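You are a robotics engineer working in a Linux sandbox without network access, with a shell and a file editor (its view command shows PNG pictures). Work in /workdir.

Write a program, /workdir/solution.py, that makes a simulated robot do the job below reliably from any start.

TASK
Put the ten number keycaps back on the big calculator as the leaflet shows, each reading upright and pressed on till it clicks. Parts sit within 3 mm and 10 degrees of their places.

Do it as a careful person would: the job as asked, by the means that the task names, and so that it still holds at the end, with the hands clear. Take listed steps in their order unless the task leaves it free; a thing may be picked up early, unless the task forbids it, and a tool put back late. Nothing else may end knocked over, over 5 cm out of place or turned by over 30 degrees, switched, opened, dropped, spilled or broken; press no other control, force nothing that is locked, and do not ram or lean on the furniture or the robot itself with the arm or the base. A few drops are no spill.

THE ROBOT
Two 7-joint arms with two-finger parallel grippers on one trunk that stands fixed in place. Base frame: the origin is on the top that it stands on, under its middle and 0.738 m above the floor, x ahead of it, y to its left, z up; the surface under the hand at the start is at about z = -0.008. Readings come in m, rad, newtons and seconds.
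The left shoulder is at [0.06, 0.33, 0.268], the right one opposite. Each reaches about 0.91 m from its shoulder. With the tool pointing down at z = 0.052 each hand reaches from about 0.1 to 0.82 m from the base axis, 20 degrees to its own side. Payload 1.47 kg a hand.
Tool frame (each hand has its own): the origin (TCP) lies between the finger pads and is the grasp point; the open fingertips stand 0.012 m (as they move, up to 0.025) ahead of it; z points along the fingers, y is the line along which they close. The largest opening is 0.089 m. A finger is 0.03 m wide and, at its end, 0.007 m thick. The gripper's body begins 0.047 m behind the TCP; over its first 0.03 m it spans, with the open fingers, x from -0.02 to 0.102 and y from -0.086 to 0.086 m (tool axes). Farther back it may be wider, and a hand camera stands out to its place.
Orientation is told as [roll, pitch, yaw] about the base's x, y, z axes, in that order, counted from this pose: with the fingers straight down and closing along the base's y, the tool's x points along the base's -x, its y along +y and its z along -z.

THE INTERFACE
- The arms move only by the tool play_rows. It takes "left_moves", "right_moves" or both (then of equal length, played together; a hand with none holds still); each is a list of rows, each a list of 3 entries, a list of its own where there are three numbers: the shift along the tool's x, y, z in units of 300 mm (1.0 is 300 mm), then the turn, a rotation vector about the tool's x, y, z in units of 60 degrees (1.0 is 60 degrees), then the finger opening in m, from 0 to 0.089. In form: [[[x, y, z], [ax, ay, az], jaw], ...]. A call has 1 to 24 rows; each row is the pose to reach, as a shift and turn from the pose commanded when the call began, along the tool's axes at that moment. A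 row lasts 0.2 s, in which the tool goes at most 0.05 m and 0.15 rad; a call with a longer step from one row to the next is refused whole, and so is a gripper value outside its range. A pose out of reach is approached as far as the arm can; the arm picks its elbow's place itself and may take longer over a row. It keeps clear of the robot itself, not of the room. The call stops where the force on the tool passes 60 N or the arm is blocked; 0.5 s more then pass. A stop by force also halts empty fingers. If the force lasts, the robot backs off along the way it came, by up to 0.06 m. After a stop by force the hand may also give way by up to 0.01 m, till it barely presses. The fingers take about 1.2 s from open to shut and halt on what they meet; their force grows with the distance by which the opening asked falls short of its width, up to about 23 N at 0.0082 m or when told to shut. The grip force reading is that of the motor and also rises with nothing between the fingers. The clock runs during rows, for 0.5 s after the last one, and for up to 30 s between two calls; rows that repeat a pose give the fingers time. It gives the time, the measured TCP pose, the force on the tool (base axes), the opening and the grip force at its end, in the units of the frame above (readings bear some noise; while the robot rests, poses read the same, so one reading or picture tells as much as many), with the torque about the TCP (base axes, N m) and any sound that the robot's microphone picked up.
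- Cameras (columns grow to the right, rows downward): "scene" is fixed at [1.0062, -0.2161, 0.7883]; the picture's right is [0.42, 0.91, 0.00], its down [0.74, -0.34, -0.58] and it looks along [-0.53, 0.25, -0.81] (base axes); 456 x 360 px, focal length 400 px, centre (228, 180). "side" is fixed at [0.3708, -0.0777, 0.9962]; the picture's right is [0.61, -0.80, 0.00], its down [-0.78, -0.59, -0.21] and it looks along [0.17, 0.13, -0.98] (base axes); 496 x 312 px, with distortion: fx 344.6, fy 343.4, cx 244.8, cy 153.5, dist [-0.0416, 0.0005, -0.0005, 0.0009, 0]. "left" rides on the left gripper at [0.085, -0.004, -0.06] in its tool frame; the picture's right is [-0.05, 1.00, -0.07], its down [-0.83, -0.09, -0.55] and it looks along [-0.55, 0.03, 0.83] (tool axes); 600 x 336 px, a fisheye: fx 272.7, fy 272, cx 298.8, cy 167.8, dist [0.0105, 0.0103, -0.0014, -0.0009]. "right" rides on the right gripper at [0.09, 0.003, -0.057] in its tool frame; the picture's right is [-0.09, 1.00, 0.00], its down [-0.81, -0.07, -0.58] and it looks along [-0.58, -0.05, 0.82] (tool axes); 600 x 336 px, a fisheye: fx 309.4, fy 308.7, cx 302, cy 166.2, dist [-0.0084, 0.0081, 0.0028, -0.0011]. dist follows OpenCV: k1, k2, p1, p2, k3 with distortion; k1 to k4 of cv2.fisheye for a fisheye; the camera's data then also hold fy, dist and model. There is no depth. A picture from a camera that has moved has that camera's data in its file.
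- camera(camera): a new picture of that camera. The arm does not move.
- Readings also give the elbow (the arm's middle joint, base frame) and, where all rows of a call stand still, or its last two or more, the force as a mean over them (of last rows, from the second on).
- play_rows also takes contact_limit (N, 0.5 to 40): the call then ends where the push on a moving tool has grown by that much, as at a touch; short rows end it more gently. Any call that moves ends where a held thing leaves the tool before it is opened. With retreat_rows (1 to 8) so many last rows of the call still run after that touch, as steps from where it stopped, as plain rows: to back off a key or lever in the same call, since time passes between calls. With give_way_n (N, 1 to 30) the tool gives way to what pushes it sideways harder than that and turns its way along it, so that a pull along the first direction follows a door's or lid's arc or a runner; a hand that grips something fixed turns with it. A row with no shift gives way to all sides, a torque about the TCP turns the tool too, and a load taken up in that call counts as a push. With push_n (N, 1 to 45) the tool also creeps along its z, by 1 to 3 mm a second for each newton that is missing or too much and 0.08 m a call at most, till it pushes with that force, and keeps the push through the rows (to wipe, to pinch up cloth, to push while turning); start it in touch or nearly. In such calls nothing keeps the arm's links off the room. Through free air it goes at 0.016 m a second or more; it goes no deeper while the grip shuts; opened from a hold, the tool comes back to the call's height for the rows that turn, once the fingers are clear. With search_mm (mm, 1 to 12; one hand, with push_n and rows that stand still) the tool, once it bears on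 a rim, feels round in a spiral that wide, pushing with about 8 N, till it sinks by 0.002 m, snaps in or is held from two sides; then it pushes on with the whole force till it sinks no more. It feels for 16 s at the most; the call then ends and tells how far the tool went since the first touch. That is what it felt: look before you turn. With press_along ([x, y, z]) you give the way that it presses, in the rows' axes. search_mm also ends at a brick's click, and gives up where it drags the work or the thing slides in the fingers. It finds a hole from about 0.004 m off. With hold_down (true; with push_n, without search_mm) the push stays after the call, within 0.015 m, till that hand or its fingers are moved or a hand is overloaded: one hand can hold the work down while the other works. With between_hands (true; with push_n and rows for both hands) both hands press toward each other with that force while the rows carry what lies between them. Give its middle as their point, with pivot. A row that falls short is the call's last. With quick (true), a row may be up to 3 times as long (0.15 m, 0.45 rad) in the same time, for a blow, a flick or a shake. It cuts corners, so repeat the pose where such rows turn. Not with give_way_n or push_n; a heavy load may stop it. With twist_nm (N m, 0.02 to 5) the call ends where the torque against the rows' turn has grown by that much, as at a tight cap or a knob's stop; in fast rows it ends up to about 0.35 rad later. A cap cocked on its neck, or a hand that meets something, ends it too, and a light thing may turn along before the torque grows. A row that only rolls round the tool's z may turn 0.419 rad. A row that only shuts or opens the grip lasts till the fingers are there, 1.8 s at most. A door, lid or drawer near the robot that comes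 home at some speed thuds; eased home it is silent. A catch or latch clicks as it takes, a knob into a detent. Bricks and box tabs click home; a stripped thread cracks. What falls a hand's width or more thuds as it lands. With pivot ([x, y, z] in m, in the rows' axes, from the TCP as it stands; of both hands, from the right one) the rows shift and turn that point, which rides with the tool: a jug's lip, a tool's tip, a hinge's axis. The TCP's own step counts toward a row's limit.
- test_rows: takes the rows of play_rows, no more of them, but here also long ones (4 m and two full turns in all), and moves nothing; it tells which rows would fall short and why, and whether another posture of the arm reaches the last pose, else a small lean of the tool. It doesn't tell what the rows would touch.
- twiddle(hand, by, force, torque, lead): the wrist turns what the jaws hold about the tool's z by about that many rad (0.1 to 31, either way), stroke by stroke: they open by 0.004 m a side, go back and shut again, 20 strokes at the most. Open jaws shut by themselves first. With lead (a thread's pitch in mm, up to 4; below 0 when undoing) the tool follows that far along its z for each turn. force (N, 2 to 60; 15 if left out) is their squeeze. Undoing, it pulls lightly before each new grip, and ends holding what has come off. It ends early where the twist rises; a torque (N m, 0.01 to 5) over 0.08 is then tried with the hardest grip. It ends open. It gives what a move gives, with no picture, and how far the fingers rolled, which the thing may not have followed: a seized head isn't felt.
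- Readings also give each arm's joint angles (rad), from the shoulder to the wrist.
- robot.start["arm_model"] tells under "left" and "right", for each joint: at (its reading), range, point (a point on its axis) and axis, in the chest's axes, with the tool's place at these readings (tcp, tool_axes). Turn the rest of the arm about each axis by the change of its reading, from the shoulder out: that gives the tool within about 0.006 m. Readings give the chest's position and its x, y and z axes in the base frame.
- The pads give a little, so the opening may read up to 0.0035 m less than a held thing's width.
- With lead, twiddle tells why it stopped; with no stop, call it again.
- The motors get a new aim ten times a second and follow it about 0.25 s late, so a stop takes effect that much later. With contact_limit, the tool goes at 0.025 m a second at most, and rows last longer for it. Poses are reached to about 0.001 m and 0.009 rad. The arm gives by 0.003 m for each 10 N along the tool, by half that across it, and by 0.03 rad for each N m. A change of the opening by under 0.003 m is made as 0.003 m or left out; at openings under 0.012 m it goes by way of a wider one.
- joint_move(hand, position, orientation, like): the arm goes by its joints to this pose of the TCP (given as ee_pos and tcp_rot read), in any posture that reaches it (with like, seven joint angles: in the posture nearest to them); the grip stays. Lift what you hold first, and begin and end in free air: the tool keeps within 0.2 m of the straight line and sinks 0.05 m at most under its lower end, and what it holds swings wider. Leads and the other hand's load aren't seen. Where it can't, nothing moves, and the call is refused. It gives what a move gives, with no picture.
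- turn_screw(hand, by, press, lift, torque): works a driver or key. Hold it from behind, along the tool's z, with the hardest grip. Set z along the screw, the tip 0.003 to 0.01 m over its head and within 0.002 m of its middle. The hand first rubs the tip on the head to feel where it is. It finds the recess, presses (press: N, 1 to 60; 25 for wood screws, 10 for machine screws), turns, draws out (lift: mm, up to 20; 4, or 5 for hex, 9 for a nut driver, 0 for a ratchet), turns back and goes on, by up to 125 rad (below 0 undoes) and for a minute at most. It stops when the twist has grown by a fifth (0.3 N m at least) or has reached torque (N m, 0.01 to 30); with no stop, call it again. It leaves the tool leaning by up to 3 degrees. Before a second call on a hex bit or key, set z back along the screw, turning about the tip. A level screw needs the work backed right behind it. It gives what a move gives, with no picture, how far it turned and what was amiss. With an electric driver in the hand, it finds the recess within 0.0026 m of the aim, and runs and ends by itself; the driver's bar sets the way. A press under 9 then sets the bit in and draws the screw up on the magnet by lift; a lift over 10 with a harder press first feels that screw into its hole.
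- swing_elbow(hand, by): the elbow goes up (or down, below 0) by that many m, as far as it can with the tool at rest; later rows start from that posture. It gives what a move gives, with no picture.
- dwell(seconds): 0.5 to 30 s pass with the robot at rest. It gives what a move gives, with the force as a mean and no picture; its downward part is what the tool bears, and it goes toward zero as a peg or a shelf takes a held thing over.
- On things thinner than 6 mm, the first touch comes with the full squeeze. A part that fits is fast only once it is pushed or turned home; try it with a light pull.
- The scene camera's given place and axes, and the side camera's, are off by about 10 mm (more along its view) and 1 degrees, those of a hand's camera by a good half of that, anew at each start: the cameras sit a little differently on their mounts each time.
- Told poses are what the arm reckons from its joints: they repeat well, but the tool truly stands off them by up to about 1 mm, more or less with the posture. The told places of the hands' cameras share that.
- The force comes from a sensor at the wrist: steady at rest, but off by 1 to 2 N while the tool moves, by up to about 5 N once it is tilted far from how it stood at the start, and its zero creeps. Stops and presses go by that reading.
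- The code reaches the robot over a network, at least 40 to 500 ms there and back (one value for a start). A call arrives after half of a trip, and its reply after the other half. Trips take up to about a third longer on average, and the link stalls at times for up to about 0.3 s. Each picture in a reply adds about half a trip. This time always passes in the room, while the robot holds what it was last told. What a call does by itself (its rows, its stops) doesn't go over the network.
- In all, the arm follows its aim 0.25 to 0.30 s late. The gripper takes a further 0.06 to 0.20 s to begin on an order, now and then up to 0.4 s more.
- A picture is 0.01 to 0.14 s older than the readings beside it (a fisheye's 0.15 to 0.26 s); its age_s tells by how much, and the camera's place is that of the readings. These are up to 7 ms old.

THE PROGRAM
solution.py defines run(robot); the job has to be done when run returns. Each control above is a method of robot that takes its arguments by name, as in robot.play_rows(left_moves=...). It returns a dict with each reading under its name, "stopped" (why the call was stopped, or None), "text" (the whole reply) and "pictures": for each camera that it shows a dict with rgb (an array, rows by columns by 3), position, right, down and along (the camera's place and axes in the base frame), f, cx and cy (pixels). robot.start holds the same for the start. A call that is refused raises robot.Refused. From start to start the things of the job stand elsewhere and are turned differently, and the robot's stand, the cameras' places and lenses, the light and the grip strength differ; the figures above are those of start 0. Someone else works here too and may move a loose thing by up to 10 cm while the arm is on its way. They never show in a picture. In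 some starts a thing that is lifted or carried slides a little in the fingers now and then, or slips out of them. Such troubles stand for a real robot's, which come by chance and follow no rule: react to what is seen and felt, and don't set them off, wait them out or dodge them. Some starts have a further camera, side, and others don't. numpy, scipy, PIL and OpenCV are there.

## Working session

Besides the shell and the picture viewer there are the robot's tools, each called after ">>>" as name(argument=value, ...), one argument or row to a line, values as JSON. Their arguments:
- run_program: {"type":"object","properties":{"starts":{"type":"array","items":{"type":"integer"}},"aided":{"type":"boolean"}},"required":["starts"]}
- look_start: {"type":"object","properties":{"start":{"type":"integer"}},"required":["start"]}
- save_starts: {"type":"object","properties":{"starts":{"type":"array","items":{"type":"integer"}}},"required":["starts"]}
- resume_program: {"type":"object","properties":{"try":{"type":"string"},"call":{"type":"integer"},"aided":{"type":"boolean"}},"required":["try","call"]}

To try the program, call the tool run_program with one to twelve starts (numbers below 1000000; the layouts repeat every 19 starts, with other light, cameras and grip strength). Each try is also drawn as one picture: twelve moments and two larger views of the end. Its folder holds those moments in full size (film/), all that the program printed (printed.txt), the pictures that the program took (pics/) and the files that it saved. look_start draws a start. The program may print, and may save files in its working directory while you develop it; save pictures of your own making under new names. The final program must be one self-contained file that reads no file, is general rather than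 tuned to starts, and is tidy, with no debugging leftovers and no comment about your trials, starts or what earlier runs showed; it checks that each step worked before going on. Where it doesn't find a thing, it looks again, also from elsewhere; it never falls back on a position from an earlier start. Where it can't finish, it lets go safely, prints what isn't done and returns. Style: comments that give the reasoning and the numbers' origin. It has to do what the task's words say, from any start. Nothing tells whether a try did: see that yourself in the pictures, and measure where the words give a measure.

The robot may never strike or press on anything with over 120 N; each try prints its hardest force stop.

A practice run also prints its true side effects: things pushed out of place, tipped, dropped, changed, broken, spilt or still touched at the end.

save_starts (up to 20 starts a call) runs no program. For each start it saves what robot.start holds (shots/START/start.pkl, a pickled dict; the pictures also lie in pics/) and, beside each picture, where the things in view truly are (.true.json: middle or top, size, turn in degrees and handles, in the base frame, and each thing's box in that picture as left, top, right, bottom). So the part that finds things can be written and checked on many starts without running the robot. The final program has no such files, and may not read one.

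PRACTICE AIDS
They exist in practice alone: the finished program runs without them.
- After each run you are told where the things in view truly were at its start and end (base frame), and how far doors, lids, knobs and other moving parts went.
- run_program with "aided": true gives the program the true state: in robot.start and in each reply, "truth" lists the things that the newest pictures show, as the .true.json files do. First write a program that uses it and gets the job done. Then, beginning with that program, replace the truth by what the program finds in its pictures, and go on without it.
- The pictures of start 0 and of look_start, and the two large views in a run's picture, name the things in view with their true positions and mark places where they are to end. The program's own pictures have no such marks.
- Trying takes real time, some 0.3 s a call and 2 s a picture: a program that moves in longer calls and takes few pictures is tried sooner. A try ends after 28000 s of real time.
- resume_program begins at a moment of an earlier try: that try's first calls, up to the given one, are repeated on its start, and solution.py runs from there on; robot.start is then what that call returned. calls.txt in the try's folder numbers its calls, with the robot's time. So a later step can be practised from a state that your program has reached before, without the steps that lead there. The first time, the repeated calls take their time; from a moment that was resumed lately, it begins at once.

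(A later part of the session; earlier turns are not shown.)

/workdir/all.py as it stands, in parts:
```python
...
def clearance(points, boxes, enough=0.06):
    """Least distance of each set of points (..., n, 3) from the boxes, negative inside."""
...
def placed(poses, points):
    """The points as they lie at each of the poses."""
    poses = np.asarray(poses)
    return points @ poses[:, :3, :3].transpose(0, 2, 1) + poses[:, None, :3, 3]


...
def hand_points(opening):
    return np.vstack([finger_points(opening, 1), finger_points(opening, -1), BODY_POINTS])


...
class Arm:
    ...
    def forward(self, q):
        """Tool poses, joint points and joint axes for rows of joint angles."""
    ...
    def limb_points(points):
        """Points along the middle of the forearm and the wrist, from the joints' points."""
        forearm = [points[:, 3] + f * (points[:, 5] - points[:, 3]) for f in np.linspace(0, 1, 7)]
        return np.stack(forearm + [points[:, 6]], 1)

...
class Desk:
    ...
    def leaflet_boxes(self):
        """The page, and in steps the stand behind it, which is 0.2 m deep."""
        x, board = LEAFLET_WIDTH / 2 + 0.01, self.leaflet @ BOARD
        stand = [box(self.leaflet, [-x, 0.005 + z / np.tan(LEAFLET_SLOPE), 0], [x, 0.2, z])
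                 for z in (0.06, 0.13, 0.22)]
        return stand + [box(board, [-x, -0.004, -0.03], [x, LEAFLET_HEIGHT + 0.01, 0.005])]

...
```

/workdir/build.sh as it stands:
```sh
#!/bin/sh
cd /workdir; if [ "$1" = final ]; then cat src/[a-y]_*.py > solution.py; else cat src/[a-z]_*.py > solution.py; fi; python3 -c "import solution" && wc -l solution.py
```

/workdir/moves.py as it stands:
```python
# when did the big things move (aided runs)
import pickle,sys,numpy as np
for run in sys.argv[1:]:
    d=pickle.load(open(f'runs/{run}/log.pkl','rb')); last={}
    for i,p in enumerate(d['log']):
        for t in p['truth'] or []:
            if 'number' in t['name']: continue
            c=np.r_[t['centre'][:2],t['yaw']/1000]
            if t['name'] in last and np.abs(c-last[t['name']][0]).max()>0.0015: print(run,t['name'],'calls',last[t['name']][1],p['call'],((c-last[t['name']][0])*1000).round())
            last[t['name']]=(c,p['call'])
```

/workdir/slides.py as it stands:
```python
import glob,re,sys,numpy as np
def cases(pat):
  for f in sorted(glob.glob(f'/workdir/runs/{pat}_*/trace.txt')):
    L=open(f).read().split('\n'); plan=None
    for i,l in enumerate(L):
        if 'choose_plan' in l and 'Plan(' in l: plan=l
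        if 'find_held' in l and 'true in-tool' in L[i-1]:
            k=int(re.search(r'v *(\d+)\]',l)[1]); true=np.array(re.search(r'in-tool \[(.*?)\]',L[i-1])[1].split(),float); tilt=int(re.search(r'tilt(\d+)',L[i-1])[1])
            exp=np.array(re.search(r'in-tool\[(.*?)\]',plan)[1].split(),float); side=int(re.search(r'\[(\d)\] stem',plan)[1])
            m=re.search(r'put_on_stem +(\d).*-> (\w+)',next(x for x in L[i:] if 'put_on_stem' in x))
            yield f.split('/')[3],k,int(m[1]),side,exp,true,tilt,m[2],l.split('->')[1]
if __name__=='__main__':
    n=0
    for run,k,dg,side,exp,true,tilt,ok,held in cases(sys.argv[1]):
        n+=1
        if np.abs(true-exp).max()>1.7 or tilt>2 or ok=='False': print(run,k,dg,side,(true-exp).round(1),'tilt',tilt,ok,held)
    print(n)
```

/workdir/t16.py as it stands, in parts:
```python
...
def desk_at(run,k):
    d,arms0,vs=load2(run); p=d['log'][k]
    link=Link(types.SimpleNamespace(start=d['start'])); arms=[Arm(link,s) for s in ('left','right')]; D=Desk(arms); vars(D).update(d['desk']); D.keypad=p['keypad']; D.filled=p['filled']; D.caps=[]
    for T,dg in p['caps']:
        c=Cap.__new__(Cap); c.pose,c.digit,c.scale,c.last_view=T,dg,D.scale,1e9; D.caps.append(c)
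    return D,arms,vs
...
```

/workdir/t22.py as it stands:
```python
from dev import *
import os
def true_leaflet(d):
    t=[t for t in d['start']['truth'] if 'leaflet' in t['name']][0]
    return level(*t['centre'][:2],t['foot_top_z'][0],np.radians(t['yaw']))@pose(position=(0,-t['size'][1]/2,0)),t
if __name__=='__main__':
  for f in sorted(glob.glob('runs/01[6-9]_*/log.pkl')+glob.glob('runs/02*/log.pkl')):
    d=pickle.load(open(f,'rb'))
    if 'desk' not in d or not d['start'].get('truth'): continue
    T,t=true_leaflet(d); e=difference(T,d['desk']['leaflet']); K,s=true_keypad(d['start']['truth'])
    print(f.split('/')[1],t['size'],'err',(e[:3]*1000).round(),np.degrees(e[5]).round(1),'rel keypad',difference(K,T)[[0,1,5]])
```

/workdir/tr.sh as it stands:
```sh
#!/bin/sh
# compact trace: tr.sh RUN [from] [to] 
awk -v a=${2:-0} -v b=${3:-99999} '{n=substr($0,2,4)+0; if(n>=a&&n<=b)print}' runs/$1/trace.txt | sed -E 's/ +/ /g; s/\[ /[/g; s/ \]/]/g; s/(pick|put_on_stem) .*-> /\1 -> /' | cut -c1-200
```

>>> resume_program(
  try="025_start54",
  call=984,
)

```text
start 54: the program ran to its end; ended at 1908 s after 11 calls; force stops 0; side effects: the hand isn't clear of kc two; picture: runs/026_start54/film.png
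truly, at the start (base frame, m): big desk calculator middle [0.301, 0.047, 0.023], turned -87.0 degrees; number keycap middle [0.214, 0.242, 0.005], turned -163.0 degrees; number keycap middle [0.212, 0.295, 0.005], turned 79.0 degrees; number keycap middle [0.355, 0.244, 0.005], turned -42.0 degrees; number keycap middle [0.421, 0.238, 0.001], turned -163.0 degrees; number keycap middle [0.225, 0.427, 0.005], turned -151.0 degrees; number keycap middle [0.234, -0.115, 0.005], turned -111.0 degrees; number keycap middle [0.206, -0.148, 0.005], turned 56.0 degrees; number keycap middle [0.317, -0.081, 0.005], turned -1.0 degrees; number keycap middle [0.298, -0.147, 0.005], turned -158.0 degrees; number keycap middle [0.25, -0.252, 0.005], turned 16.0 degrees; calculator leaflet middle [0.556, -0.019, 0.128], turned -81.0 degrees; brown keycap tray middle [0.296, -0.183, 0.001], turned -89.0 degrees; blue keycap tray middle [0.279, 0.326, 0.001], turned -86.0 degrees
truly, at the end (base frame, m): big desk calculator middle [0.301, 0.047, 0.023], turned -86.0 degrees; number keycap middle [0.276, 0.073, 0.021], turned -88.0 degrees; number keycap middle [0.306, 0.019, 0.021], turned -86.0 degrees; number keycap middle [0.234, 0.074, 0.024], turned 175.0 degrees; number keycap middle [0.279, 0.018, 0.021], turned -87.0 degrees; number keycap middle [0.228, 0.426, 0.005], turned -151.0 degrees; number keycap middle [0.302, 0.074, 0.021], turned -87.0 degrees; number keycap middle [0.251, 0.043, 0.023], turned -82.0 degrees; number keycap middle [0.278, 0.045, 0.021], turned -92.0 degrees; number keycap middle [0.304, 0.047, 0.021], turned -86.0 degrees; number keycap middle [0.253, 0.016, 0.021], turned -88.0 degrees; brown keycap tray middle [0.298, -0.182, 0.001],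 turned -89.0 degrees; blue keycap tray middle [0.282, 0.325, 0.001], turned -86.0 degrees; calculator leaflet middle [0.556, -0.019, 0.128], turned -81.0 degrees
start [0.2336 0.0552 0.0596] [-0.1, -0.9, -0.3] [0.15, -0.02, -0.02] 0.0 stopped in row 2 (right hand): the held thing left the tool; the commanded pose is now the measured one
5 [0.2336 0.0552 0.0647] [-0.2, -0.5, -0.7] [0.11, -0.03, -0.03] 0.0 None
dwell [0.2338 0.0553 0.0647] [-0.1, -0.7, -0.6] [0.13, -0.02, -0.02] 0.0 None
10 [0.2338 0.0552 0.0692] [-0.2, -0.7, -0.6] [0.14, -0.03, -0.03] 0.0 None
dwell [0.2339 0.0553 0.0692] [-0.4, -0.8, -0.7] [0.15, -0.05, -0.04] 0.0 None
back [0.2339 0.0553 0.059 ] [0.2, -0.7, -0.3] [0.12, 0.02, 0.0] 0.0 None
open [0.2339 0.0554 0.0591] [0.2, -0.8, -0.4] [0.13, 0.02, 0.0] 0.0248 None
shut [0.2339 0.0554 0.0591] [0.4, -0.8, -0.3] [0.13, 0.05, 0.02] 0.0 None
5 [0.2338 0.0555 0.0645] [0.1, -0.6, -0.5] [0.11, 0.01, 0.0] 0.0 None
dwell [0.2339 0.0555 0.0645] [0.0, -0.6, -0.4] [0.12, -0.01, -0.01] 0.0 None
```

```bash
cd /workdir && cat runs/026_start54/calls.txt | tail -16; sed -n 731,738p runs/025_start54/calls.txt; wc -l runs/025_start54/calls.txt
```

```text
980 1889.3 s dwell
981 1889.7 s camera
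982 1891.7 s play_rows
983 1893.2 s play_rows
984 1894.9 s play_rows
985 1896.0 s play_rows
986 1897.3 s dwell
987 1898.3 s play_rows
988 1899.7 s dwell
989 1900.0 s camera
990 1901.5 s play_rows
991 1903.2 s play_rows
992 1904.9 s play_rows
993 1906.0 s play_rows
994 1907.4 s dwell
995 1907.8 s camera
731 1415.5 s play_rows
732 1416.9 s play_rows
733 1420.0 s play_rows
734 1421.7 s play_rows
735 1423.5 s play_rows
736 1425.3 s play_rows
737 1428.1 s joint_move
738 1430.3 s play_rows
1084 runs/025_start54/calls.txt
```

>>> resume_program(
  try="025_start54",
  call=982,
)

```text
start 54: the program ran to its end; ended at 1905 s after 11 calls; force stops 0; side effects: the hand isn't clear of kc two; picture: runs/027_start54/film.png
truly, at the start (base frame, m): big desk calculator middle [0.301, 0.047, 0.023], turned -87.0 degrees; number keycap middle [0.214, 0.242, 0.005], turned -163.0 degrees; number keycap middle [0.212, 0.295, 0.005], turned 79.0 degrees; number keycap middle [0.355, 0.244, 0.005], turned -42.0 degrees; number keycap middle [0.421, 0.238, 0.001], turned -163.0 degrees; number keycap middle [0.225, 0.427, 0.005], turned -151.0 degrees; number keycap middle [0.234, -0.115, 0.005], turned -111.0 degrees; number keycap middle [0.206, -0.148, 0.005], turned 56.0 degrees; number keycap middle [0.317, -0.081, 0.005], turned -1.0 degrees; number keycap middle [0.298, -0.147, 0.005], turned -158.0 degrees; number keycap middle [0.25, -0.252, 0.005], turned 16.0 degrees; calculator leaflet middle [0.556, -0.019, 0.128], turned -81.0 degrees; brown keycap tray middle [0.296, -0.183, 0.001], turned -89.0 degrees; blue keycap tray middle [0.279, 0.326, 0.001], turned -86.0 degrees
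truly, at the end (base frame, m): big desk calculator middle [0.301, 0.047, 0.023], turned -86.0 degrees; number keycap middle [0.276, 0.073, 0.021], turned -88.0 degrees; number keycap middle [0.306, 0.019, 0.021], turned -86.0 degrees; number keycap middle [0.243, 0.063, 0.025], turned -144.0 degrees; number keycap middle [0.279, 0.018, 0.021], turned -87.0 degrees; number keycap middle [0.228, 0.426, 0.005], turned -151.0 degrees; number keycap middle [0.302, 0.074, 0.021], turned -87.0 degrees; number keycap middle [0.251, 0.043, 0.023], turned -82.0 degrees; number keycap middle [0.278, 0.045, 0.021], turned -92.0 degrees; number keycap middle [0.304, 0.047, 0.021], turned -86.0 degrees; number keycap middle [0.253, 0.016, 0.021], turned -88.0 degrees; brown keycap tray middle [0.298, -0.182, 0.001], turned -89.0 degrees; blue keycap tray middle [0.282, 0.325, 0.001], turned -86.0 degrees; calculator leaflet middle [0.556, -0.019, 0.128], turned -81.0 degrees
start [0.2342 0.0532 0.0627] [0.0, -1.0, -0.4] [0.14, 0.0, 0.01] 0.034 None
5 [0.2337 0.0527 0.0677] [0.1, -0.6, -0.5] [0.13, 0.01, -0.01] 0.0 None
dwell [0.2338 0.0528 0.0677] [0.2, -0.8, -0.4] [0.15, 0.01, 0.0] 0.0 None
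10 [0.2339 0.0533 0.0727] [0.0, -0.8, -0.9] [0.17, -0.01, -0.01] 0.0 None
dwell [0.234  0.0533 0.0728] [-0.1, -0.8, -0.7] [0.16, -0.02, -0.02] 0.0 None
back [0.2341 0.0535 0.0631] [-0.1, -0.8, -0.2] [0.13, -0.02, -0.02] 0.0 None
open [0.2337 0.0537 0.0635] [-0.8, -1.8, 3.0] [0.09, -0.05, -0.03] 0.0248 None
shut [0.2338 0.0536 0.0625] [0.2, -0.8, -0.4] [0.13, 0.03, 0.01] 0.0 None
5 [0.2334 0.0536 0.0673] [0.2, -0.9, -0.5] [0.15, 0.03, 0.01] 0.0 None
dwell [0.2336 0.0536 0.0674] [0.1, -1.1, -0.4] [0.17, 0.01, 0.0] 0.0 None
```

```bash
cd /workdir && cat > solution.py <<'E'
import numpy as np
from scipy.spatial.transform import Rotation
def run(robot):
    r=robot.start
    def show(t,r): print(t,np.round(r['right_ee_pos'],4),r['right_ft_force'],r['right_ft_torque'],r['right_grip_width'],r.get('stopped'),r.get('heard'))
    R=Rotation.from_euler('xyz',r['right_tcp_rot']).as_matrix()@np.diag([-1,1,-1])
    def up(d,jaw=0,**k): return robot.play_rows(right_moves=[[list(R[2]*d/0.3),[0,0,0],jaw]],**k)
    up(0.04,0.024)
    r=robot.joint_move(hand='right',position=[0.2525,0.0165,0.10],orientation=[0,0,np.radians(93.2)],like=r['right_joint angles']); show('hover',r)
    R=np.diag([-1.,1,-1])
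    show('down',up(-0.03,0.024,contact_limit=4)); show('down',up(-0.024,0.024,contact_limit=4)); show('shut',up(0,0))
    show('5',up(0.005,contact_limit=4)); show('dwell',robot.dwell(seconds=0.5))
    show('10',up(0.005,contact_limit=4)); show('dwell',robot.dwell(seconds=0.5))
E
```

```text
(no output)
```

>>> resume_program(
  try="025_start54",
  call=982,
)

```text
start 54: the program ran to its end; ended at 1907 s after 9 calls; force stops 0; side effects: the hand isn't clear of kc three; picture: runs/028_start54/film.png
truly, at the start (base frame, m): big desk calculator middle [0.301, 0.047, 0.023], turned -87.0 degrees; number keycap middle [0.214, 0.242, 0.005], turned -163.0 degrees; number keycap middle [0.212, 0.295, 0.005], turned 79.0 degrees; number keycap middle [0.355, 0.244, 0.005], turned -42.0 degrees; number keycap middle [0.421, 0.238, 0.001], turned -163.0 degrees; number keycap middle [0.225, 0.427, 0.005], turned -151.0 degrees; number keycap middle [0.234, -0.115, 0.005], turned -111.0 degrees; number keycap middle [0.206, -0.148, 0.005], turned 56.0 degrees; number keycap middle [0.317, -0.081, 0.005], turned -1.0 degrees; number keycap middle [0.298, -0.147, 0.005], turned -158.0 degrees; number keycap middle [0.25, -0.252, 0.005], turned 16.0 degrees; calculator leaflet middle [0.556, -0.019, 0.128], turned -81.0 degrees; brown keycap tray middle [0.296, -0.183, 0.001], turned -89.0 degrees; blue keycap tray middle [0.279, 0.326, 0.001], turned -86.0 degrees
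truly, at the end (base frame, m): big desk calculator middle [0.301, 0.047, 0.023], turned -86.0 degrees; number keycap middle [0.276, 0.073, 0.021], turned -88.0 degrees; number keycap middle [0.306, 0.019, 0.021], turned -86.0 degrees; number keycap middle [0.241, 0.062, 0.025], turned -150.0 degrees; number keycap middle [0.279, 0.018, 0.021], turned -87.0 degrees; number keycap middle [0.228, 0.426, 0.005], turned -151.0 degrees; number keycap middle [0.302, 0.074, 0.021], turned -87.0 degrees; number keycap middle [0.251, 0.043, 0.023], turned -82.0 degrees; number keycap middle [0.278, 0.045, 0.021], turned -92.0 degrees; number keycap middle [0.304, 0.047, 0.021], turned -86.0 degrees; number keycap middle [0.253, 0.016, 0.021], turned -88.0 degrees; brown keycap tray middle [0.298, -0.182, 0.001], turned -89.0 degrees; calculator leaflet middle [0.556, -0.019, 0.128], turned -81.0 degrees; blue keycap tray middle [0.282, 0.325, 0.001], turned -86.0 degrees
hover [0.2528 0.0171 0.1   ] [0.4, -0.5, -0.6] [0.08, 0.05, -0.01] 0.024 None None
down [0.2529 0.0165 0.0703] [-0.3, -0.7, -0.3] [0.09, -0.05, -0.01] 0.024 None None
down [0.253  0.0167 0.0527] [0.0, -1.1, 0.9] [0.07, 0.01, -0.01] 0.024 stopped in row 1 (right hand): the force on the tool changed by as much as was asked; the commanded pose now lies on the row's line, as far along as the tool got None
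shut [0.2529 0.0167 0.0527] [0.0, -0.7, -0.3] [0.1, 0.0, -0.01] 0.0 None None
5 [0.2526 0.0166 0.0581] [-0.1, -0.8, -0.4] [0.13, -0.02, -0.01] 0.0 None None
dwell [0.2526 0.0166 0.058 ] [0.1, -0.6, -0.6] [0.09, 0.01, -0.01] 0.0 None None
10 [0.2527 0.0164 0.0625] [0.1, -0.6, -0.5] [0.09, 0.03, -0.01] 0.0 None None
dwell [0.2527 0.0164 0.0624] [0.0, -0.6, -0.3] [0.09, 0.01, -0.01] 0.0 None None
```

```bash
cd /workdir && sed -i 's/,0\.024/,0.0205/g; s/0.2525,0.0165/0.2527,0.0160/; s/up(-0.024,0.0205,contact_limit=4)/up(-0.025,0.0205,contact_limit=9)/' solution.py && grep -n "0.0205" solution.py
```

```text
8:    up(0.04,0.0205)
11:    show('down',up(-0.03,0.0205,contact_limit=4)); show('down',up(-0.025,0.0205,contact_limit=9)); show('shut',up(0,0))
```

>>> resume_program(
  try="025_start54",
  call=982,
)

```text
start 54: the program ran to its end; ended at 1908 s after 9 calls; force stops 0; side effects: kc three is still touched; picture: runs/029_start54/film.png
truly, at the start (base frame, m): big desk calculator middle [0.301, 0.047, 0.023], turned -87.0 degrees; number keycap middle [0.214, 0.242, 0.005], turned -163.0 degrees; number keycap middle [0.212, 0.295, 0.005], turned 79.0 degrees; number keycap middle [0.355, 0.244, 0.005], turned -42.0 degrees; number keycap middle [0.421, 0.238, 0.001], turned -163.0 degrees; number keycap middle [0.225, 0.427, 0.005], turned -151.0 degrees; number keycap middle [0.234, -0.115, 0.005], turned -111.0 degrees; number keycap middle [0.206, -0.148, 0.005], turned 56.0 degrees; number keycap middle [0.317, -0.081, 0.005], turned -1.0 degrees; number keycap middle [0.298, -0.147, 0.005], turned -158.0 degrees; number keycap middle [0.25, -0.252, 0.005], turned 16.0 degrees; calculator leaflet middle [0.556, -0.019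, 0.128], turned -81.0 degrees; brown keycap tray middle [0.296, -0.183, 0.001], turned -89.0 degrees; blue keycap tray middle [0.279, 0.326, 0.001], turned -86.0 degrees
truly, at the end (base frame, m): big desk calculator middle [0.301, 0.047, 0.023], turned -86.0 degrees; number keycap middle [0.275, 0.073, 0.021], turned -88.0 degrees; number keycap middle [0.306, 0.019, 0.021], turned -86.0 degrees; number keycap middle [0.241, 0.062, 0.025], turned -150.0 degrees; number keycap middle [0.279, 0.017, 0.021], turned -87.0 degrees; number keycap middle [0.228, 0.426, 0.005], turned -151.0 degrees; number keycap middle [0.302, 0.074, 0.021], turned -87.0 degrees; number keycap middle [0.251, 0.043, 0.023], turned -82.0 degrees; number keycap middle [0.277, 0.045, 0.021], turned -92.0 degrees; number keycap middle [0.304, 0.047, 0.021], turned -86.0 degrees; number keycap middle [0.253, 0.016, 0.021], turned -88.0 degrees; brown keycap tray middle [0.298, -0.182, 0.001], turned -89.0 degrees; calculator leaflet middle [0.556, -0.019, 0.128], turned -81.0 degrees; blue keycap tray middle [0.282, 0.325, 0.001], turned -86.0 degrees
hover [0.2529 0.0164 0.0999] [0.4, -0.6, -0.5] [0.08, 0.05, -0.01] 0.0201 None None
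down [0.2526 0.0156 0.0702] [-0.3, -0.7, -0.3] [0.09, -0.05, -0.01] 0.0201 None None
down [0.2529 0.0161 0.0457] [-0.2, -0.5, 2.3] [0.09, -0.01, 0.0] 0.0196 None None
shut [0.253  0.016  0.0456] [-0.1, -0.3, 0.2] [0.06, -0.04, -0.05] 0.0189 None None
5 [0.2524 0.0153 0.0456] [-1.3, -1.6, 0.1] [0.07, 0.12, -0.02] 0.0189 stopped in row 1 (right hand): the force on the tool changed by as much as was asked; the commanded pose now lies on the row's line, as far along as the tool got None
dwell [0.2524 0.0154 0.0456] [-2.1, -2.0, 0.4] [0.08, 0.11, -0.02] 0.0189 None None
10 [0.2525 0.0158 0.0456] [-1.5, -0.5, -2.7] [0.04, 0.02, -0.01] 0.0189 stopped in row 1 (right hand): the force on the tool changed by as much as was asked; the commanded pose now lies on the row's line, as far along as the tool got None
dwell [0.2525 0.0157 0.0456] [-1.2, 0.1, -2.7] [0.06, 0.03, -0.02] 0.0189 None None
```

```bash
cd /workdir && ./build.sh; for s in 48 55 56 57 58; do echo "== $s"; python moves.py 025_start$s; grep -n -E "transfer  -> False|press .*-> False|pick .*-> False|find_held  -> None|TEXT|REACH|REFUSED|WRONG|track_keypad.*False|feel_height.*False|find_leaflet|map_again|DESCENT" runs/025_start$s/trace.txt | sed -E 's/ +/ /g; s/Plan\(.*\)//; s/Cap\(([^ ]*) .*\)/Cap\1/' | cut -c1-170; done; python slides.py 025 | grep True | awk '{print}' | head -20; sed -i "s/runs\/01\[6-9\]_\*\/log.pkl')+glob.glob('runs\/02\*/runs\/'+sys.argv[1]+'*/" t22.py; python t22.py 025
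```

```text
1928 solution.py
== 48
7:[ 9 22s v 2] find_leaflet -> T[495.4 32.2 -5. ]y-90.0 
60:[ 75 140s v 17] find_leaflet -> T[493.3 31.5 -1.3]y-89.7 
== 55
7:[ 9 19s v 2] find_leaflet -> T[475.3 57.5 -5. ]y-95.6 
61:[ 77 140s v 17] find_leaflet -> T[473.8 48.5 -5.3]y-95.4 
== 56
7:[ 9 20s v 2] find_leaflet -> T[452.1 32.3 -5. ]y-71.5 
60:[ 81 142s v 17] find_leaflet -> T[447.1 34.8 -0.8]y-71.9 
301:[ 342 610s v 61] track_keypad view -> False T[287.9 -97.4 -0.8]y-82.5 share 0.57
316:[ 357 633s v 63] find_leaflet -> None 
319:[ 360 637s v 64] find_leaflet -> T[446.3 35.3 -0.8]y-72.0 
324:[ 363 643s v 65] map_again -> None 
709:[ 770 1376s v124] pick Cap2  -> False 
== 57
025_start57 big desk calculator calls 106 116 [ 21. -77.  -1.]
35:[ 50 66s v 15] find_leaflet -> T[458.5 295.7 -5. ]y16.6 
80:[ 112 169s v 28] feel_height right -> False 
110:[ 153 227s v 37] find_leaflet -> T[459.2 293.6 -7.2]y16.5 
399:[ 458 707s v 86] transfer -> False left T[674.3 196.7 66.6]y-8.9[-1.1 -0.3 -0. 1.9 -0. 1.5 -1.7]
404:[ 458 707s v 86] transfer -> False left T[674.3 196.7 66.6]y81.1[-1.1 -0.3 -0. 1.9 -0. 1.5 -1.7]
409:[ 458 707s v 86] transfer -> False left T[674.3 196.7 66.6]y-98.9[-1.1 -0.3 -0. 1.9 -0. 1.5 -1.7]
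414:[ 458 707s v 86] transfer -> False left T[674.3 196.7 66.9]y-8.9[-1.1 -0.3 -0. 1.9 -0. 1.5 -1.7]
419:[ 458 707s v 86] transfer -> False left T[674.3 196.7 66.6]y171.1[-1.1 -0.3 -0. 1.9 -0. 1.5 -1.7]
424:[ 458 707s v 86] transfer -> False left T[674.3 196.7 66.9]y81.1[-1.1 -0.3 -0. 1.9 -0. 1.5 -1.7]
429:[ 458 707s v 86] transfer -> False left T[674.3 196.7 66.9]y-98.9[-1.1 -0.3 -0. 1.9 -0. 1.5 -1.7]
434:[ 458 707s v 86] transfer -> False left T[674.3 196.7 66.6]y81.1[-1.1 -0.3 -0. 1.9 -0. 1.5 -1.7]
797:[ 856 1413s v142] REFUSED joint_move it found no way there; nothing moved right [ 0.22 -0.68 0.38] [-1.14 -0.3 0. 1.91 -0. 1.53 -1.68]
897:[ 958 1606s v155] pick Cap0  -> False 
== 58
7:[ 9 21s v 2] find_leaflet -> T[507. 104.8 -5. ]y-102.6 
60:[ 75 147s v 17] find_leaflet -> T[502.1 101.6 -2.5]y-101.9 
512:[ 550 1033s v 90] REACH right hand o row 4 (row 4: the arm would meet the robot's body; short by 0.004 m and 0.0 rad)
514:[ 550 1035s v 90] pick Cap3  -> False 
025_start48 85 3 0 [ 1.8 -0.6  0.8] tilt 0 True  T[ 1.7  0.2 22.6]y180.0 
025_start56 70 7 0 [-2.1 -0.2 -0.2] tilt 0 True  T[-2.3  0.1 22.6]y180.0 
025_start57 152 1 2 [1.9 0.  0.6] tilt 0 True  T[-1.  -0.1 22.6]y-0.0 
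025_start48 [0.42, 0.193, 0.265] err [ 0. -1.  1.] 0.3 rel keypad [ 0.028  0.192 -0.297]
025_start54 [0.42, 0.193, 0.265] err [ 1. -2.  1.] -0.2 rel keypad [0.089 0.179 0.105]
025_start55 [0.42, 0.193, 0.265] err [-0. -0.  1.] -0.4 rel keypad [-0.011  0.198  0.035]
025_start56 [0.42, 0.193, 0.265] err [ 2. -0.  0.] -0.0 rel keypad [-0.111  0.175  0.175]
025_start57 [0.42, 0.193, 0.265] err [1. 0. 1.] 0.5 rel keypad [ 0.025  0.207 -0.052]
025_start58 [0.42, 0.193, 0.265] err [ 1. -0.  0.] 0.1 rel keypad [-0.029  0.186 -0.07 ]
```

```bash
cd /workdir && sh tr.sh 025_start57 458 475 | grep -E "choose_plan|transfer" | cut -c1-170; cat > t28.py <<'E'
from t16 import *
import re
for f in sorted(glob.glob('runs/02[45]_*/log.pkl')+glob.glob('runs/019_*/log.pkl')):
    run=f.split('/')[1]
    D,arms,vs=desk_at(run,20); A={a.side:a for a in arms}
    from t22 import true_leaflet
    D.leaflet=true_leaflet(vs.d)[0]
    out=[]
    for k,p in enumerate(vs.d['log']):
        a=A[p['side']]; T,pts,_=a.forward(p['q'][None])
        out.append((round(1000*float(clearance(a.limb_points(pts),D.leaflet_boxes(),0.2)[0])),round(1000*float(clearance(placed(T,hand_points(.034)),D.leaflet_boxes(),0.2)[0])),k+1,p['side']))
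    print(run,sorted(out)[:3],sorted(out,key=lambda o:o[1])[:2])
E
python t28.py
```

```text
[458 707s v 86] transfer -> True right T[220. -680. 380.]y31.0[-1.1 -0.3 -0. 1.9 -0. 1.5 -1.7]
[458 707s v 86] transfer -> False left T[674.3 196.7 66.6]y-8.9[-1.1 -0.3 -0. 1.9 -0. 1.5 -1.7]
[458 707s v 86] choose_plan -> Plan(0.9 left [2] stem=True open26 in-tool[0. -0. 22.6] goal[524. 13. 41.] lean0 q7 1.6>0.9) 
[458 707s v 86] transfer -> False left T[674.3 196.7 66.6]y81.1[-1.1 -0.3 -0. 1.9 -0. 1.5 -1.7]
[458 707s v 86] choose_plan -> Plan(0.9 left [0] stem=True open26 in-tool[-0. 0. 22.6] goal[524. 13. 41.] lean0 q7 -1.5>-2.2) 
[458 707s v 86] transfer -> False left T[674.3 196.7 66.6]y-98.9[-1.1 -0.3 -0. 1.9 -0. 1.5 -1.7]
[458 707s v 86] choose_plan -> Plan(4.4 left [1, 0] stem=False open34 in-tool[-0. -0. 23.] goal[687. 209. 26.] lean0 q7 0.1>0.2) 
[458 707s v 86] transfer -> False left T[674.3 196.7 66.9]y-8.9[-1.1 -0.3 -0. 1.9 -0. 1.5 -1.7]
[458 707s v 86] choose_plan -> Plan(2.8 left [3] stem=True open34 in-tool[0. 0. 22.6] goal[524. 13. 41.] lean0 q7 -2.8>2.5) 
[458 707s v 86] transfer -> False left T[674.3 196.7 66.6]y171.1[-1.1 -0.3 -0. 1.9 -0. 1.5 -1.7]
[458 707s v 86] choose_plan -> Plan(4.8 left [2, 0] stem=False open26 in-tool[0. -0. 23.] goal[687. 209. 26.] lean0 q7 1.6>1.8) 
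[458 707s v 86] transfer -> False left T[674.3 196.7 66.9]y81.1[-1.1 -0.3 -0. 1.9 -0. 1.5 -1.7]
[458 707s v 86] choose_plan -> Plan(4.8 left [0, 0] stem=False open26 in-tool[-0. 0. 23.] goal[687. 209. 26.] lean0 q7 -1.5>-1.4) 
[458 707s v 86] transfer -> False left T[674.3 196.7 66.9]y-98.9[-1.1 -0.3 -0. 1.9 -0. 1.5 -1.7]
[458 707s v 86] choose_plan -> Plan(0.9 left [2] stem=True open26 in-tool[0. -0. 22.6] goal[524. 13. 41.] lean0 q7 1.6>0.9) 
[458 707s v 86] transfer -> False left T[674.3 196.7 66.6]y81.1[-1.1 -0.3 -0. 1.9 -0. 1.5 -1.7]
[458 707s v 86] choose_plan -> Plan(5.4 left [1, 1] stem=False open34 in-tool[-4. -0. 23.] goal[685. 209. 26.] lean15 q7 0.1>0.3) 
[460 733s v 86] transfer -> True left T[662. 198.6 65.8]y-8.9[0.2 0.5 0. 1.9 -0.1 0.5 0.1]
[474 752s v 87] transfer -> True left T[634.1 205.2 313.9]y-0.0[0.3 -0. -0.1 2. -0.2 0.6 0.4]
019_start24 [(141, 37, 24, 'left'), (149, 109, 35, 'left'), (154, 86, 47, 'left')] [(161, 29, 72, 'left'), (141, 37, 24, 'left')]
019_start32 [(141, 66, 23, 'right'), (142, 64, 25, 'right'), (164, 63, 56, 'right')] [(165, 43, 43, 'right'), (164, 63, 56, 'right')]
019_start33 [(162, 78, 35, 'left'), (164, 65, 46, 'right'), (168, 85, 71, 'left')] [(164, 65, 46, 'right'), (179, 76, 27, 'right')]
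019_start36 [(145, 62, 22, 'right'), (155, 69, 20, 'right'), (157, 106, 11, 'right')] [(163, 50, 55, 'right'), (145, 62, 22, 'right')]
019_start37 [(128, 73, 90, 'left'), (128, 74, 38, 'left'), (144, 63, 92, 'left')] [(151, 38, 74, 'left'), (163, 46, 87, 'left')]
019_start38 [(72, 0, 65, 'left'), (105, 29, 46, 'left'), (117, 44, 29, 'left')] [(72, 0, 65, 'left'), (105, 29, 46, 'left')]
019_start45 [(145, 76, 23, 'left'), (147, 57, 50, 'left'), (164, 117, 69, 'left')] [(147, 57, 50, 'left'), (145, 76, 23, 'left')]
019_start46 [(87, 12, 25, 'right'), (109, 35, 23, 'right'), (143, 40, 22, 'right')] [(87, 12, 25, 'right'), (109, 35, 23, 'right')]
019_start47 [(101, 29, 65, 'right'), (112, 39, 18, 'right'), (149, 80, 24, 'right')] [(101, 29, 65, 'right'), (112, 39, 18, 'right')]
019_start50 [(87, 21, 68, 'right'), (99, 39, 36, 'right'), (100, 39, 45, 'right')] [(87, 21, 68, 'right'), (143, 36, 43, 'right')]
019_start53 [(124, 45, 78, 'left'), (128, 44, 87, 'right'), (130, 51, 69, 'left')] [(132, 36, 90, 'right'), (136, 40, 67, 'right')]
024_start35 [(79, 0, 58, 'left'), (91, 21, 57, 'left'), (105, 14, 25, 'left')] [(79, 0, 58, 'left'), (105, 14, 25, 'left')]
024_start37 [(122, 16, 66, 'left'), (128, 73, 36, 'left'), (128, 74, 85, 'left')] [(122, 16, 66, 'left'), (138, 26, 82, 'left')]
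024_start39 [(142, 93, 25, 'right'), (143, 69, 29, 'right'), (168, 88, 62, 'left')] [(171, 53, 83, 'left'), (170, 62, 82, 'left')]
024_start40 [(123, 34, 95, 'left'), (140, 57, 27, 'left'), (142, 75, 34, 'right')] [(123, 34, 95, 'left'), (162, 53, 94, 'left')]
024_start41 [(123, 33, 82, 'left'), (144, 82, 29, 'left'), (144, 92, 87, 'left')] [(123, 33, 82, 'left'), (147, 39, 66, 'right')]
024_start42 [(145, 67, 38, 'left'), (154, 40, 89, 'right'), (155, 63, 39, 'left')] [(154, 40, 89, 'right'), (162, 46, 84, 'left')]
024_start43 [(122, 9, 100, 'left'), (143, 78, 49, 'left'), (144, 67, 62, 'left')] [(122, 9, 100, 'left'), (162, 29, 99, 'left')]
024_start44 [(138, 47, 72, 'left'), (164, 56, 71, 'left'), (164, 83, 55, 'left')] [(138, 47, 72, 'left'), (164, 56, 71, 'left')]
024_start48 [(82, -7, 29, 'left'), (101, -6, 31, 'left'), (106, -2, 28, 'left')] [(82, -7, 29, 'left'), (101, -6, 31, 'left')]
024_start49 [(125, 22, 45, 'right'), (129, 41, 53, 'left'), (133, 23, 82, 'left')] [(125, 22, 45, 'right'), (133, 23, 82, 'left')]
024_start51 [(135, 26, 46, 'right'), (140, 55, 18, 'right'), (147, 53, 58, 'right')] [(135, 26, 46, 'right'), (164, 42, 45, 'right')]
024_start6 [(137, 46, 97, 'left'), (140, 47, 65, 'left'), (144, 59, 45, 'right')] [(137, 46, 97, 'left'), (140, 47, 65, 'left')]
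025_start48 [(124, 48, 74, 'right'), (140, 57, 38, 'right'), (153, 68, 73, 'right')] [(124, 48, 74, 'right'), (140, 57, 38, 'right')]
025_start54 [(103, 21, 26, 'left'), (106, 29, 86, 'left'), (106, 33, 100, 'left')] [(123, 13, 148, 'left'), (103, 21, 26, 'left')]
025_start55 [(141, 57, 24, 'right'), (143, 30, 66, 'right'), (149, 64, 23, 'right')] [(143, 30, 66, 'right'), (164, 49, 65, 'right')]
025_start56 [(117, 64, 37, 'left'), (123, 16, 111, 'left'), (124, 16, 33, 'left')] [(124, 16, 33, 'left'), (123, 16, 111, 'left')]
025_start57 [(91, 20, 93, 'left'), (107, 35, 52, 'left'), (112, 28, 118, 'left')] [(91, 20, 93, 'left'), (112, 28, 118, 'left')]
025_start58 [(109, 38, 27, 'right'), (127, 49, 45, 'right'), (134, 55, 58, 'right')] [(109, 38, 27, 'right'), (127, 49, 45, 'right')]
```

```bash
cd /workdir && ls && wc -l src/*.py && cat build.sh && cat src/g_hands.py
```

```text
all.py
base.py
build.sh
cal.pkl
collect.py
dev.py
digits.pkl
ed.py
geo.py
ins.py
moves.py
pics
probe_noise.py
runs
sheet.py
shots
show.py
slides.py
solution.py
src
src_v1
src_v2
src_v3
start0
t1.py
t10.py
t11.py
t12.py
t13.py
t14.py
t15.py
t16.py
t17.py
t18.py
t19.py
t2.py
t20.py
t21.py
t22.py
t23.py
t24.py
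t25.py
t26.py
t27.py
t28.py
t3.py
t4.py
t5.py
t6.py
t7.py
t8.py
t9.py
tr.sh
truth.py
v
x15.npy
  272 src/a_head.py
  211 src/b_arm.py
  119 src/c_edges.py
   80 src/d_keypad.py
  142 src/e_caps.py
  200 src/f_desk.py
  114 src/g_hands.py
  198 src/h_plan.py
  476 src/i_job.py
  116 src/z_log.py
 1928 total
#!/bin/sh
cd /workdir; if [ "$1" = final ]; then cat src/[a-y]_*.py > solution.py; else cat src/[a-z]_*.py > solution.py; fi; python3 -c "import solution" && wc -l solution.py
# ---------------------------------------------------------------- getting about

OPEN = 0.034                # leaves 7 mm to each side of a cap, and the camera a view of it
TIP = tip_ahead(0.02)
# Hand pitches for looking, the preferred one first.  The camera leans by about 0.58 rad.
FROM_ABOVE, FROM_ASIDE = (0.58, 0.35, 0.85), (0, -0.25, 0.25, 1.0)
CLOSE, HIGH = (0.16, 0.19, 0.23, 0.28), (0.42, 0.47, 0.36, 0.53)


class Hands:
    """Moves the two arms among the things on the desk, one arm at a time."""

    def __init__(self, arms, desk):
        self.arms, self.desk = arms, desk

    def park(self, arm):
        """Out to its own side and higher than anything on the desk."""
        poses = [pose(pointing_down(arm.mirror * yaw), [0.22, arm.mirror * y, 0.38])
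                 for y in (0.68, 0.6) for yaw in (2.6, -0.5)]
        for T, q in zip(poses, arm.postures(poses)[0]):
            arm.parked = arm.parked or self.transfer(arm, T, q)

    def travel(self, arm, T, q):
        for other in self.arms:
            if other is not arm:
                self.park(other)
        return self.transfer(arm, T, q)

    def transfer(self, arm, T, q):
        """Straight up, across by the joints and straight down.  A joint move sees nothing of
        the room and may stray from the way foreseen here, so it gets a wide margin."""
        boxes = self.desk.obstacles()
        for height in (0.13, 0.2, 0.28, 0.38, 0.45):
            ends = [raised(arm.tool, height), raised(T, height)]
            (here, there), costs = arm.solve(ends, [arm.joints, q])
            if np.isinf(costs[1]) or arm.room_on_way(here, there, boxes) < 0.035:
                continue
            if not arm.is_at(ends[0]):
                arm.follow(ends[:1])
            if arm.room_on_way(arm.joints, there, boxes) > 0.03 and arm.jump(ends[1], there):
                return arm.is_at(T) or self.descend(arm, T)
        return False

    def descend(self, arm, T):
        """Go down gently, and up again if something has been put in the way."""
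        above = arm.aim
        if arm.follow([T], contact_limit=6):
            return True
        self.desk.in_doubt |= arm.has_touched()
        arm.follow([above])
        return False

    def lift(self, arm, unloaded):
        """Raise what the fingers hold by a little.  True if it is as light as a free cap."""
        start = arm.aim
        # At rest the force is steady to 0.5 N; tipping up the calculator takes about 3 N.
        if arm.shift(UP * 0.005, contact_limit=4) and unloaded[2] - arm.force[2] < 1.2:
            return self.holds_cap(arm)
        arm.follow([start], step=0.003)
        return False

    def carry(self, arm, goal, q, grasp):
        """Take the held cap to the goal, or as much above it as the way needs.  The way is as
        low as it can be, so that a cap that slips out doesn't fall far."""
        points = np.vstack([hand_points(arm.opening),
                            apply(np.linalg.inv(grasp), CAP_MARKS[:, 0] * self.desk.scale)])
        start = arm.aim
        # Turning all joints evenly leads round the shoulder and keeps the wrist in its range.
        way = arm.forward(np.linspace(arm.joints, q, 61))[0]
        way[:, :3, 3] += np.linspace(start[:3, 3] - way[0, :3, 3], goal[:3, 3] - way[-1, :3, 3], 61)
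        way[0], way[-1] = start, goal
        boxes = self.desk.obstacles()
        for height in np.arange(max(start[2, 3], goal[2, 3]), 0.36, 0.004):
            way[:, 2, 3] = height
            room = clearance(placed(way, points), boxes, 0.01)
            if room.min() > 0.005:
                return arm.follow(way[::6], step=0.025) and self.holds_cap(arm)
        return False

    def holds_cap(self, arm):
        # A cap is 13 mm high and 29 from corner to corner; the pads may read 3.5 mm less.
        return arm.jaw == 0 and 0.009 < arm.opening / self.desk.scale < 0.029

    def view(self, point, pitches, distances, seen=(), arms=None):
        """A picture of the point from a side not yet seen, or None if no hand gets there."""
        boxes, options = self.desk.obstacles(), []
        choices = grid(np.arange(12) * np.pi / 6, range(len(pitches)), range(len(distances)))
        for arm in arms or self.arms:
            poses = np.array([pose(pointing_down(yaw, pitches[int(p)]), point)
                              @ pose(position=-apply(arm.mount, [0, 0, distances[int(d)]]))
                              for yaw, p, d in choices])
            rays = (poses @ arm.mount)[:, :3, 3] - point
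            q, cost = arm.postures(poses)
            cost += choices[:, 1:] @ [1.5, 1] + arm.parked + 0.1 * np.abs(q - arm.joints).max(1)
            for view in seen:
                cost += 6 * np.exp(5 * (unit(rays) @ unit(view.camera[:3, 3] - point) - 1))
            if self.desk.leaflet is not None:
                sight = point + np.linspace(0.15, 1, 24)[:, None] * rays[:, None]
                cost[clearance(sight, boxes, 0.01) < 0.005] += 8
            cost[self.room_from_above(poses, arm.opening, boxes) < 0.015] = np.inf
            options += [(cost[i] + 2 * rank, arm, poses[i], q[i])
                        for rank, i in enumerate(np.argsort(cost)[:16:4])]
        for cost, arm, T, q in sorted(options, key=lambda option: option[0]):
            if np.isfinite(cost) and self.travel(arm, T, q):
                return arm.look()
        return None

    @staticmethod
    def room_from_above(poses, opening, boxes):
        """The hand's least gap at each pose and on the way straight down to it."""
        points = placed(poses, hand_points(opening))
        return np.min([clearance(points + UP * up, boxes, 0.02) for up in (0, 0.03, 0.06)], axis=0)
```

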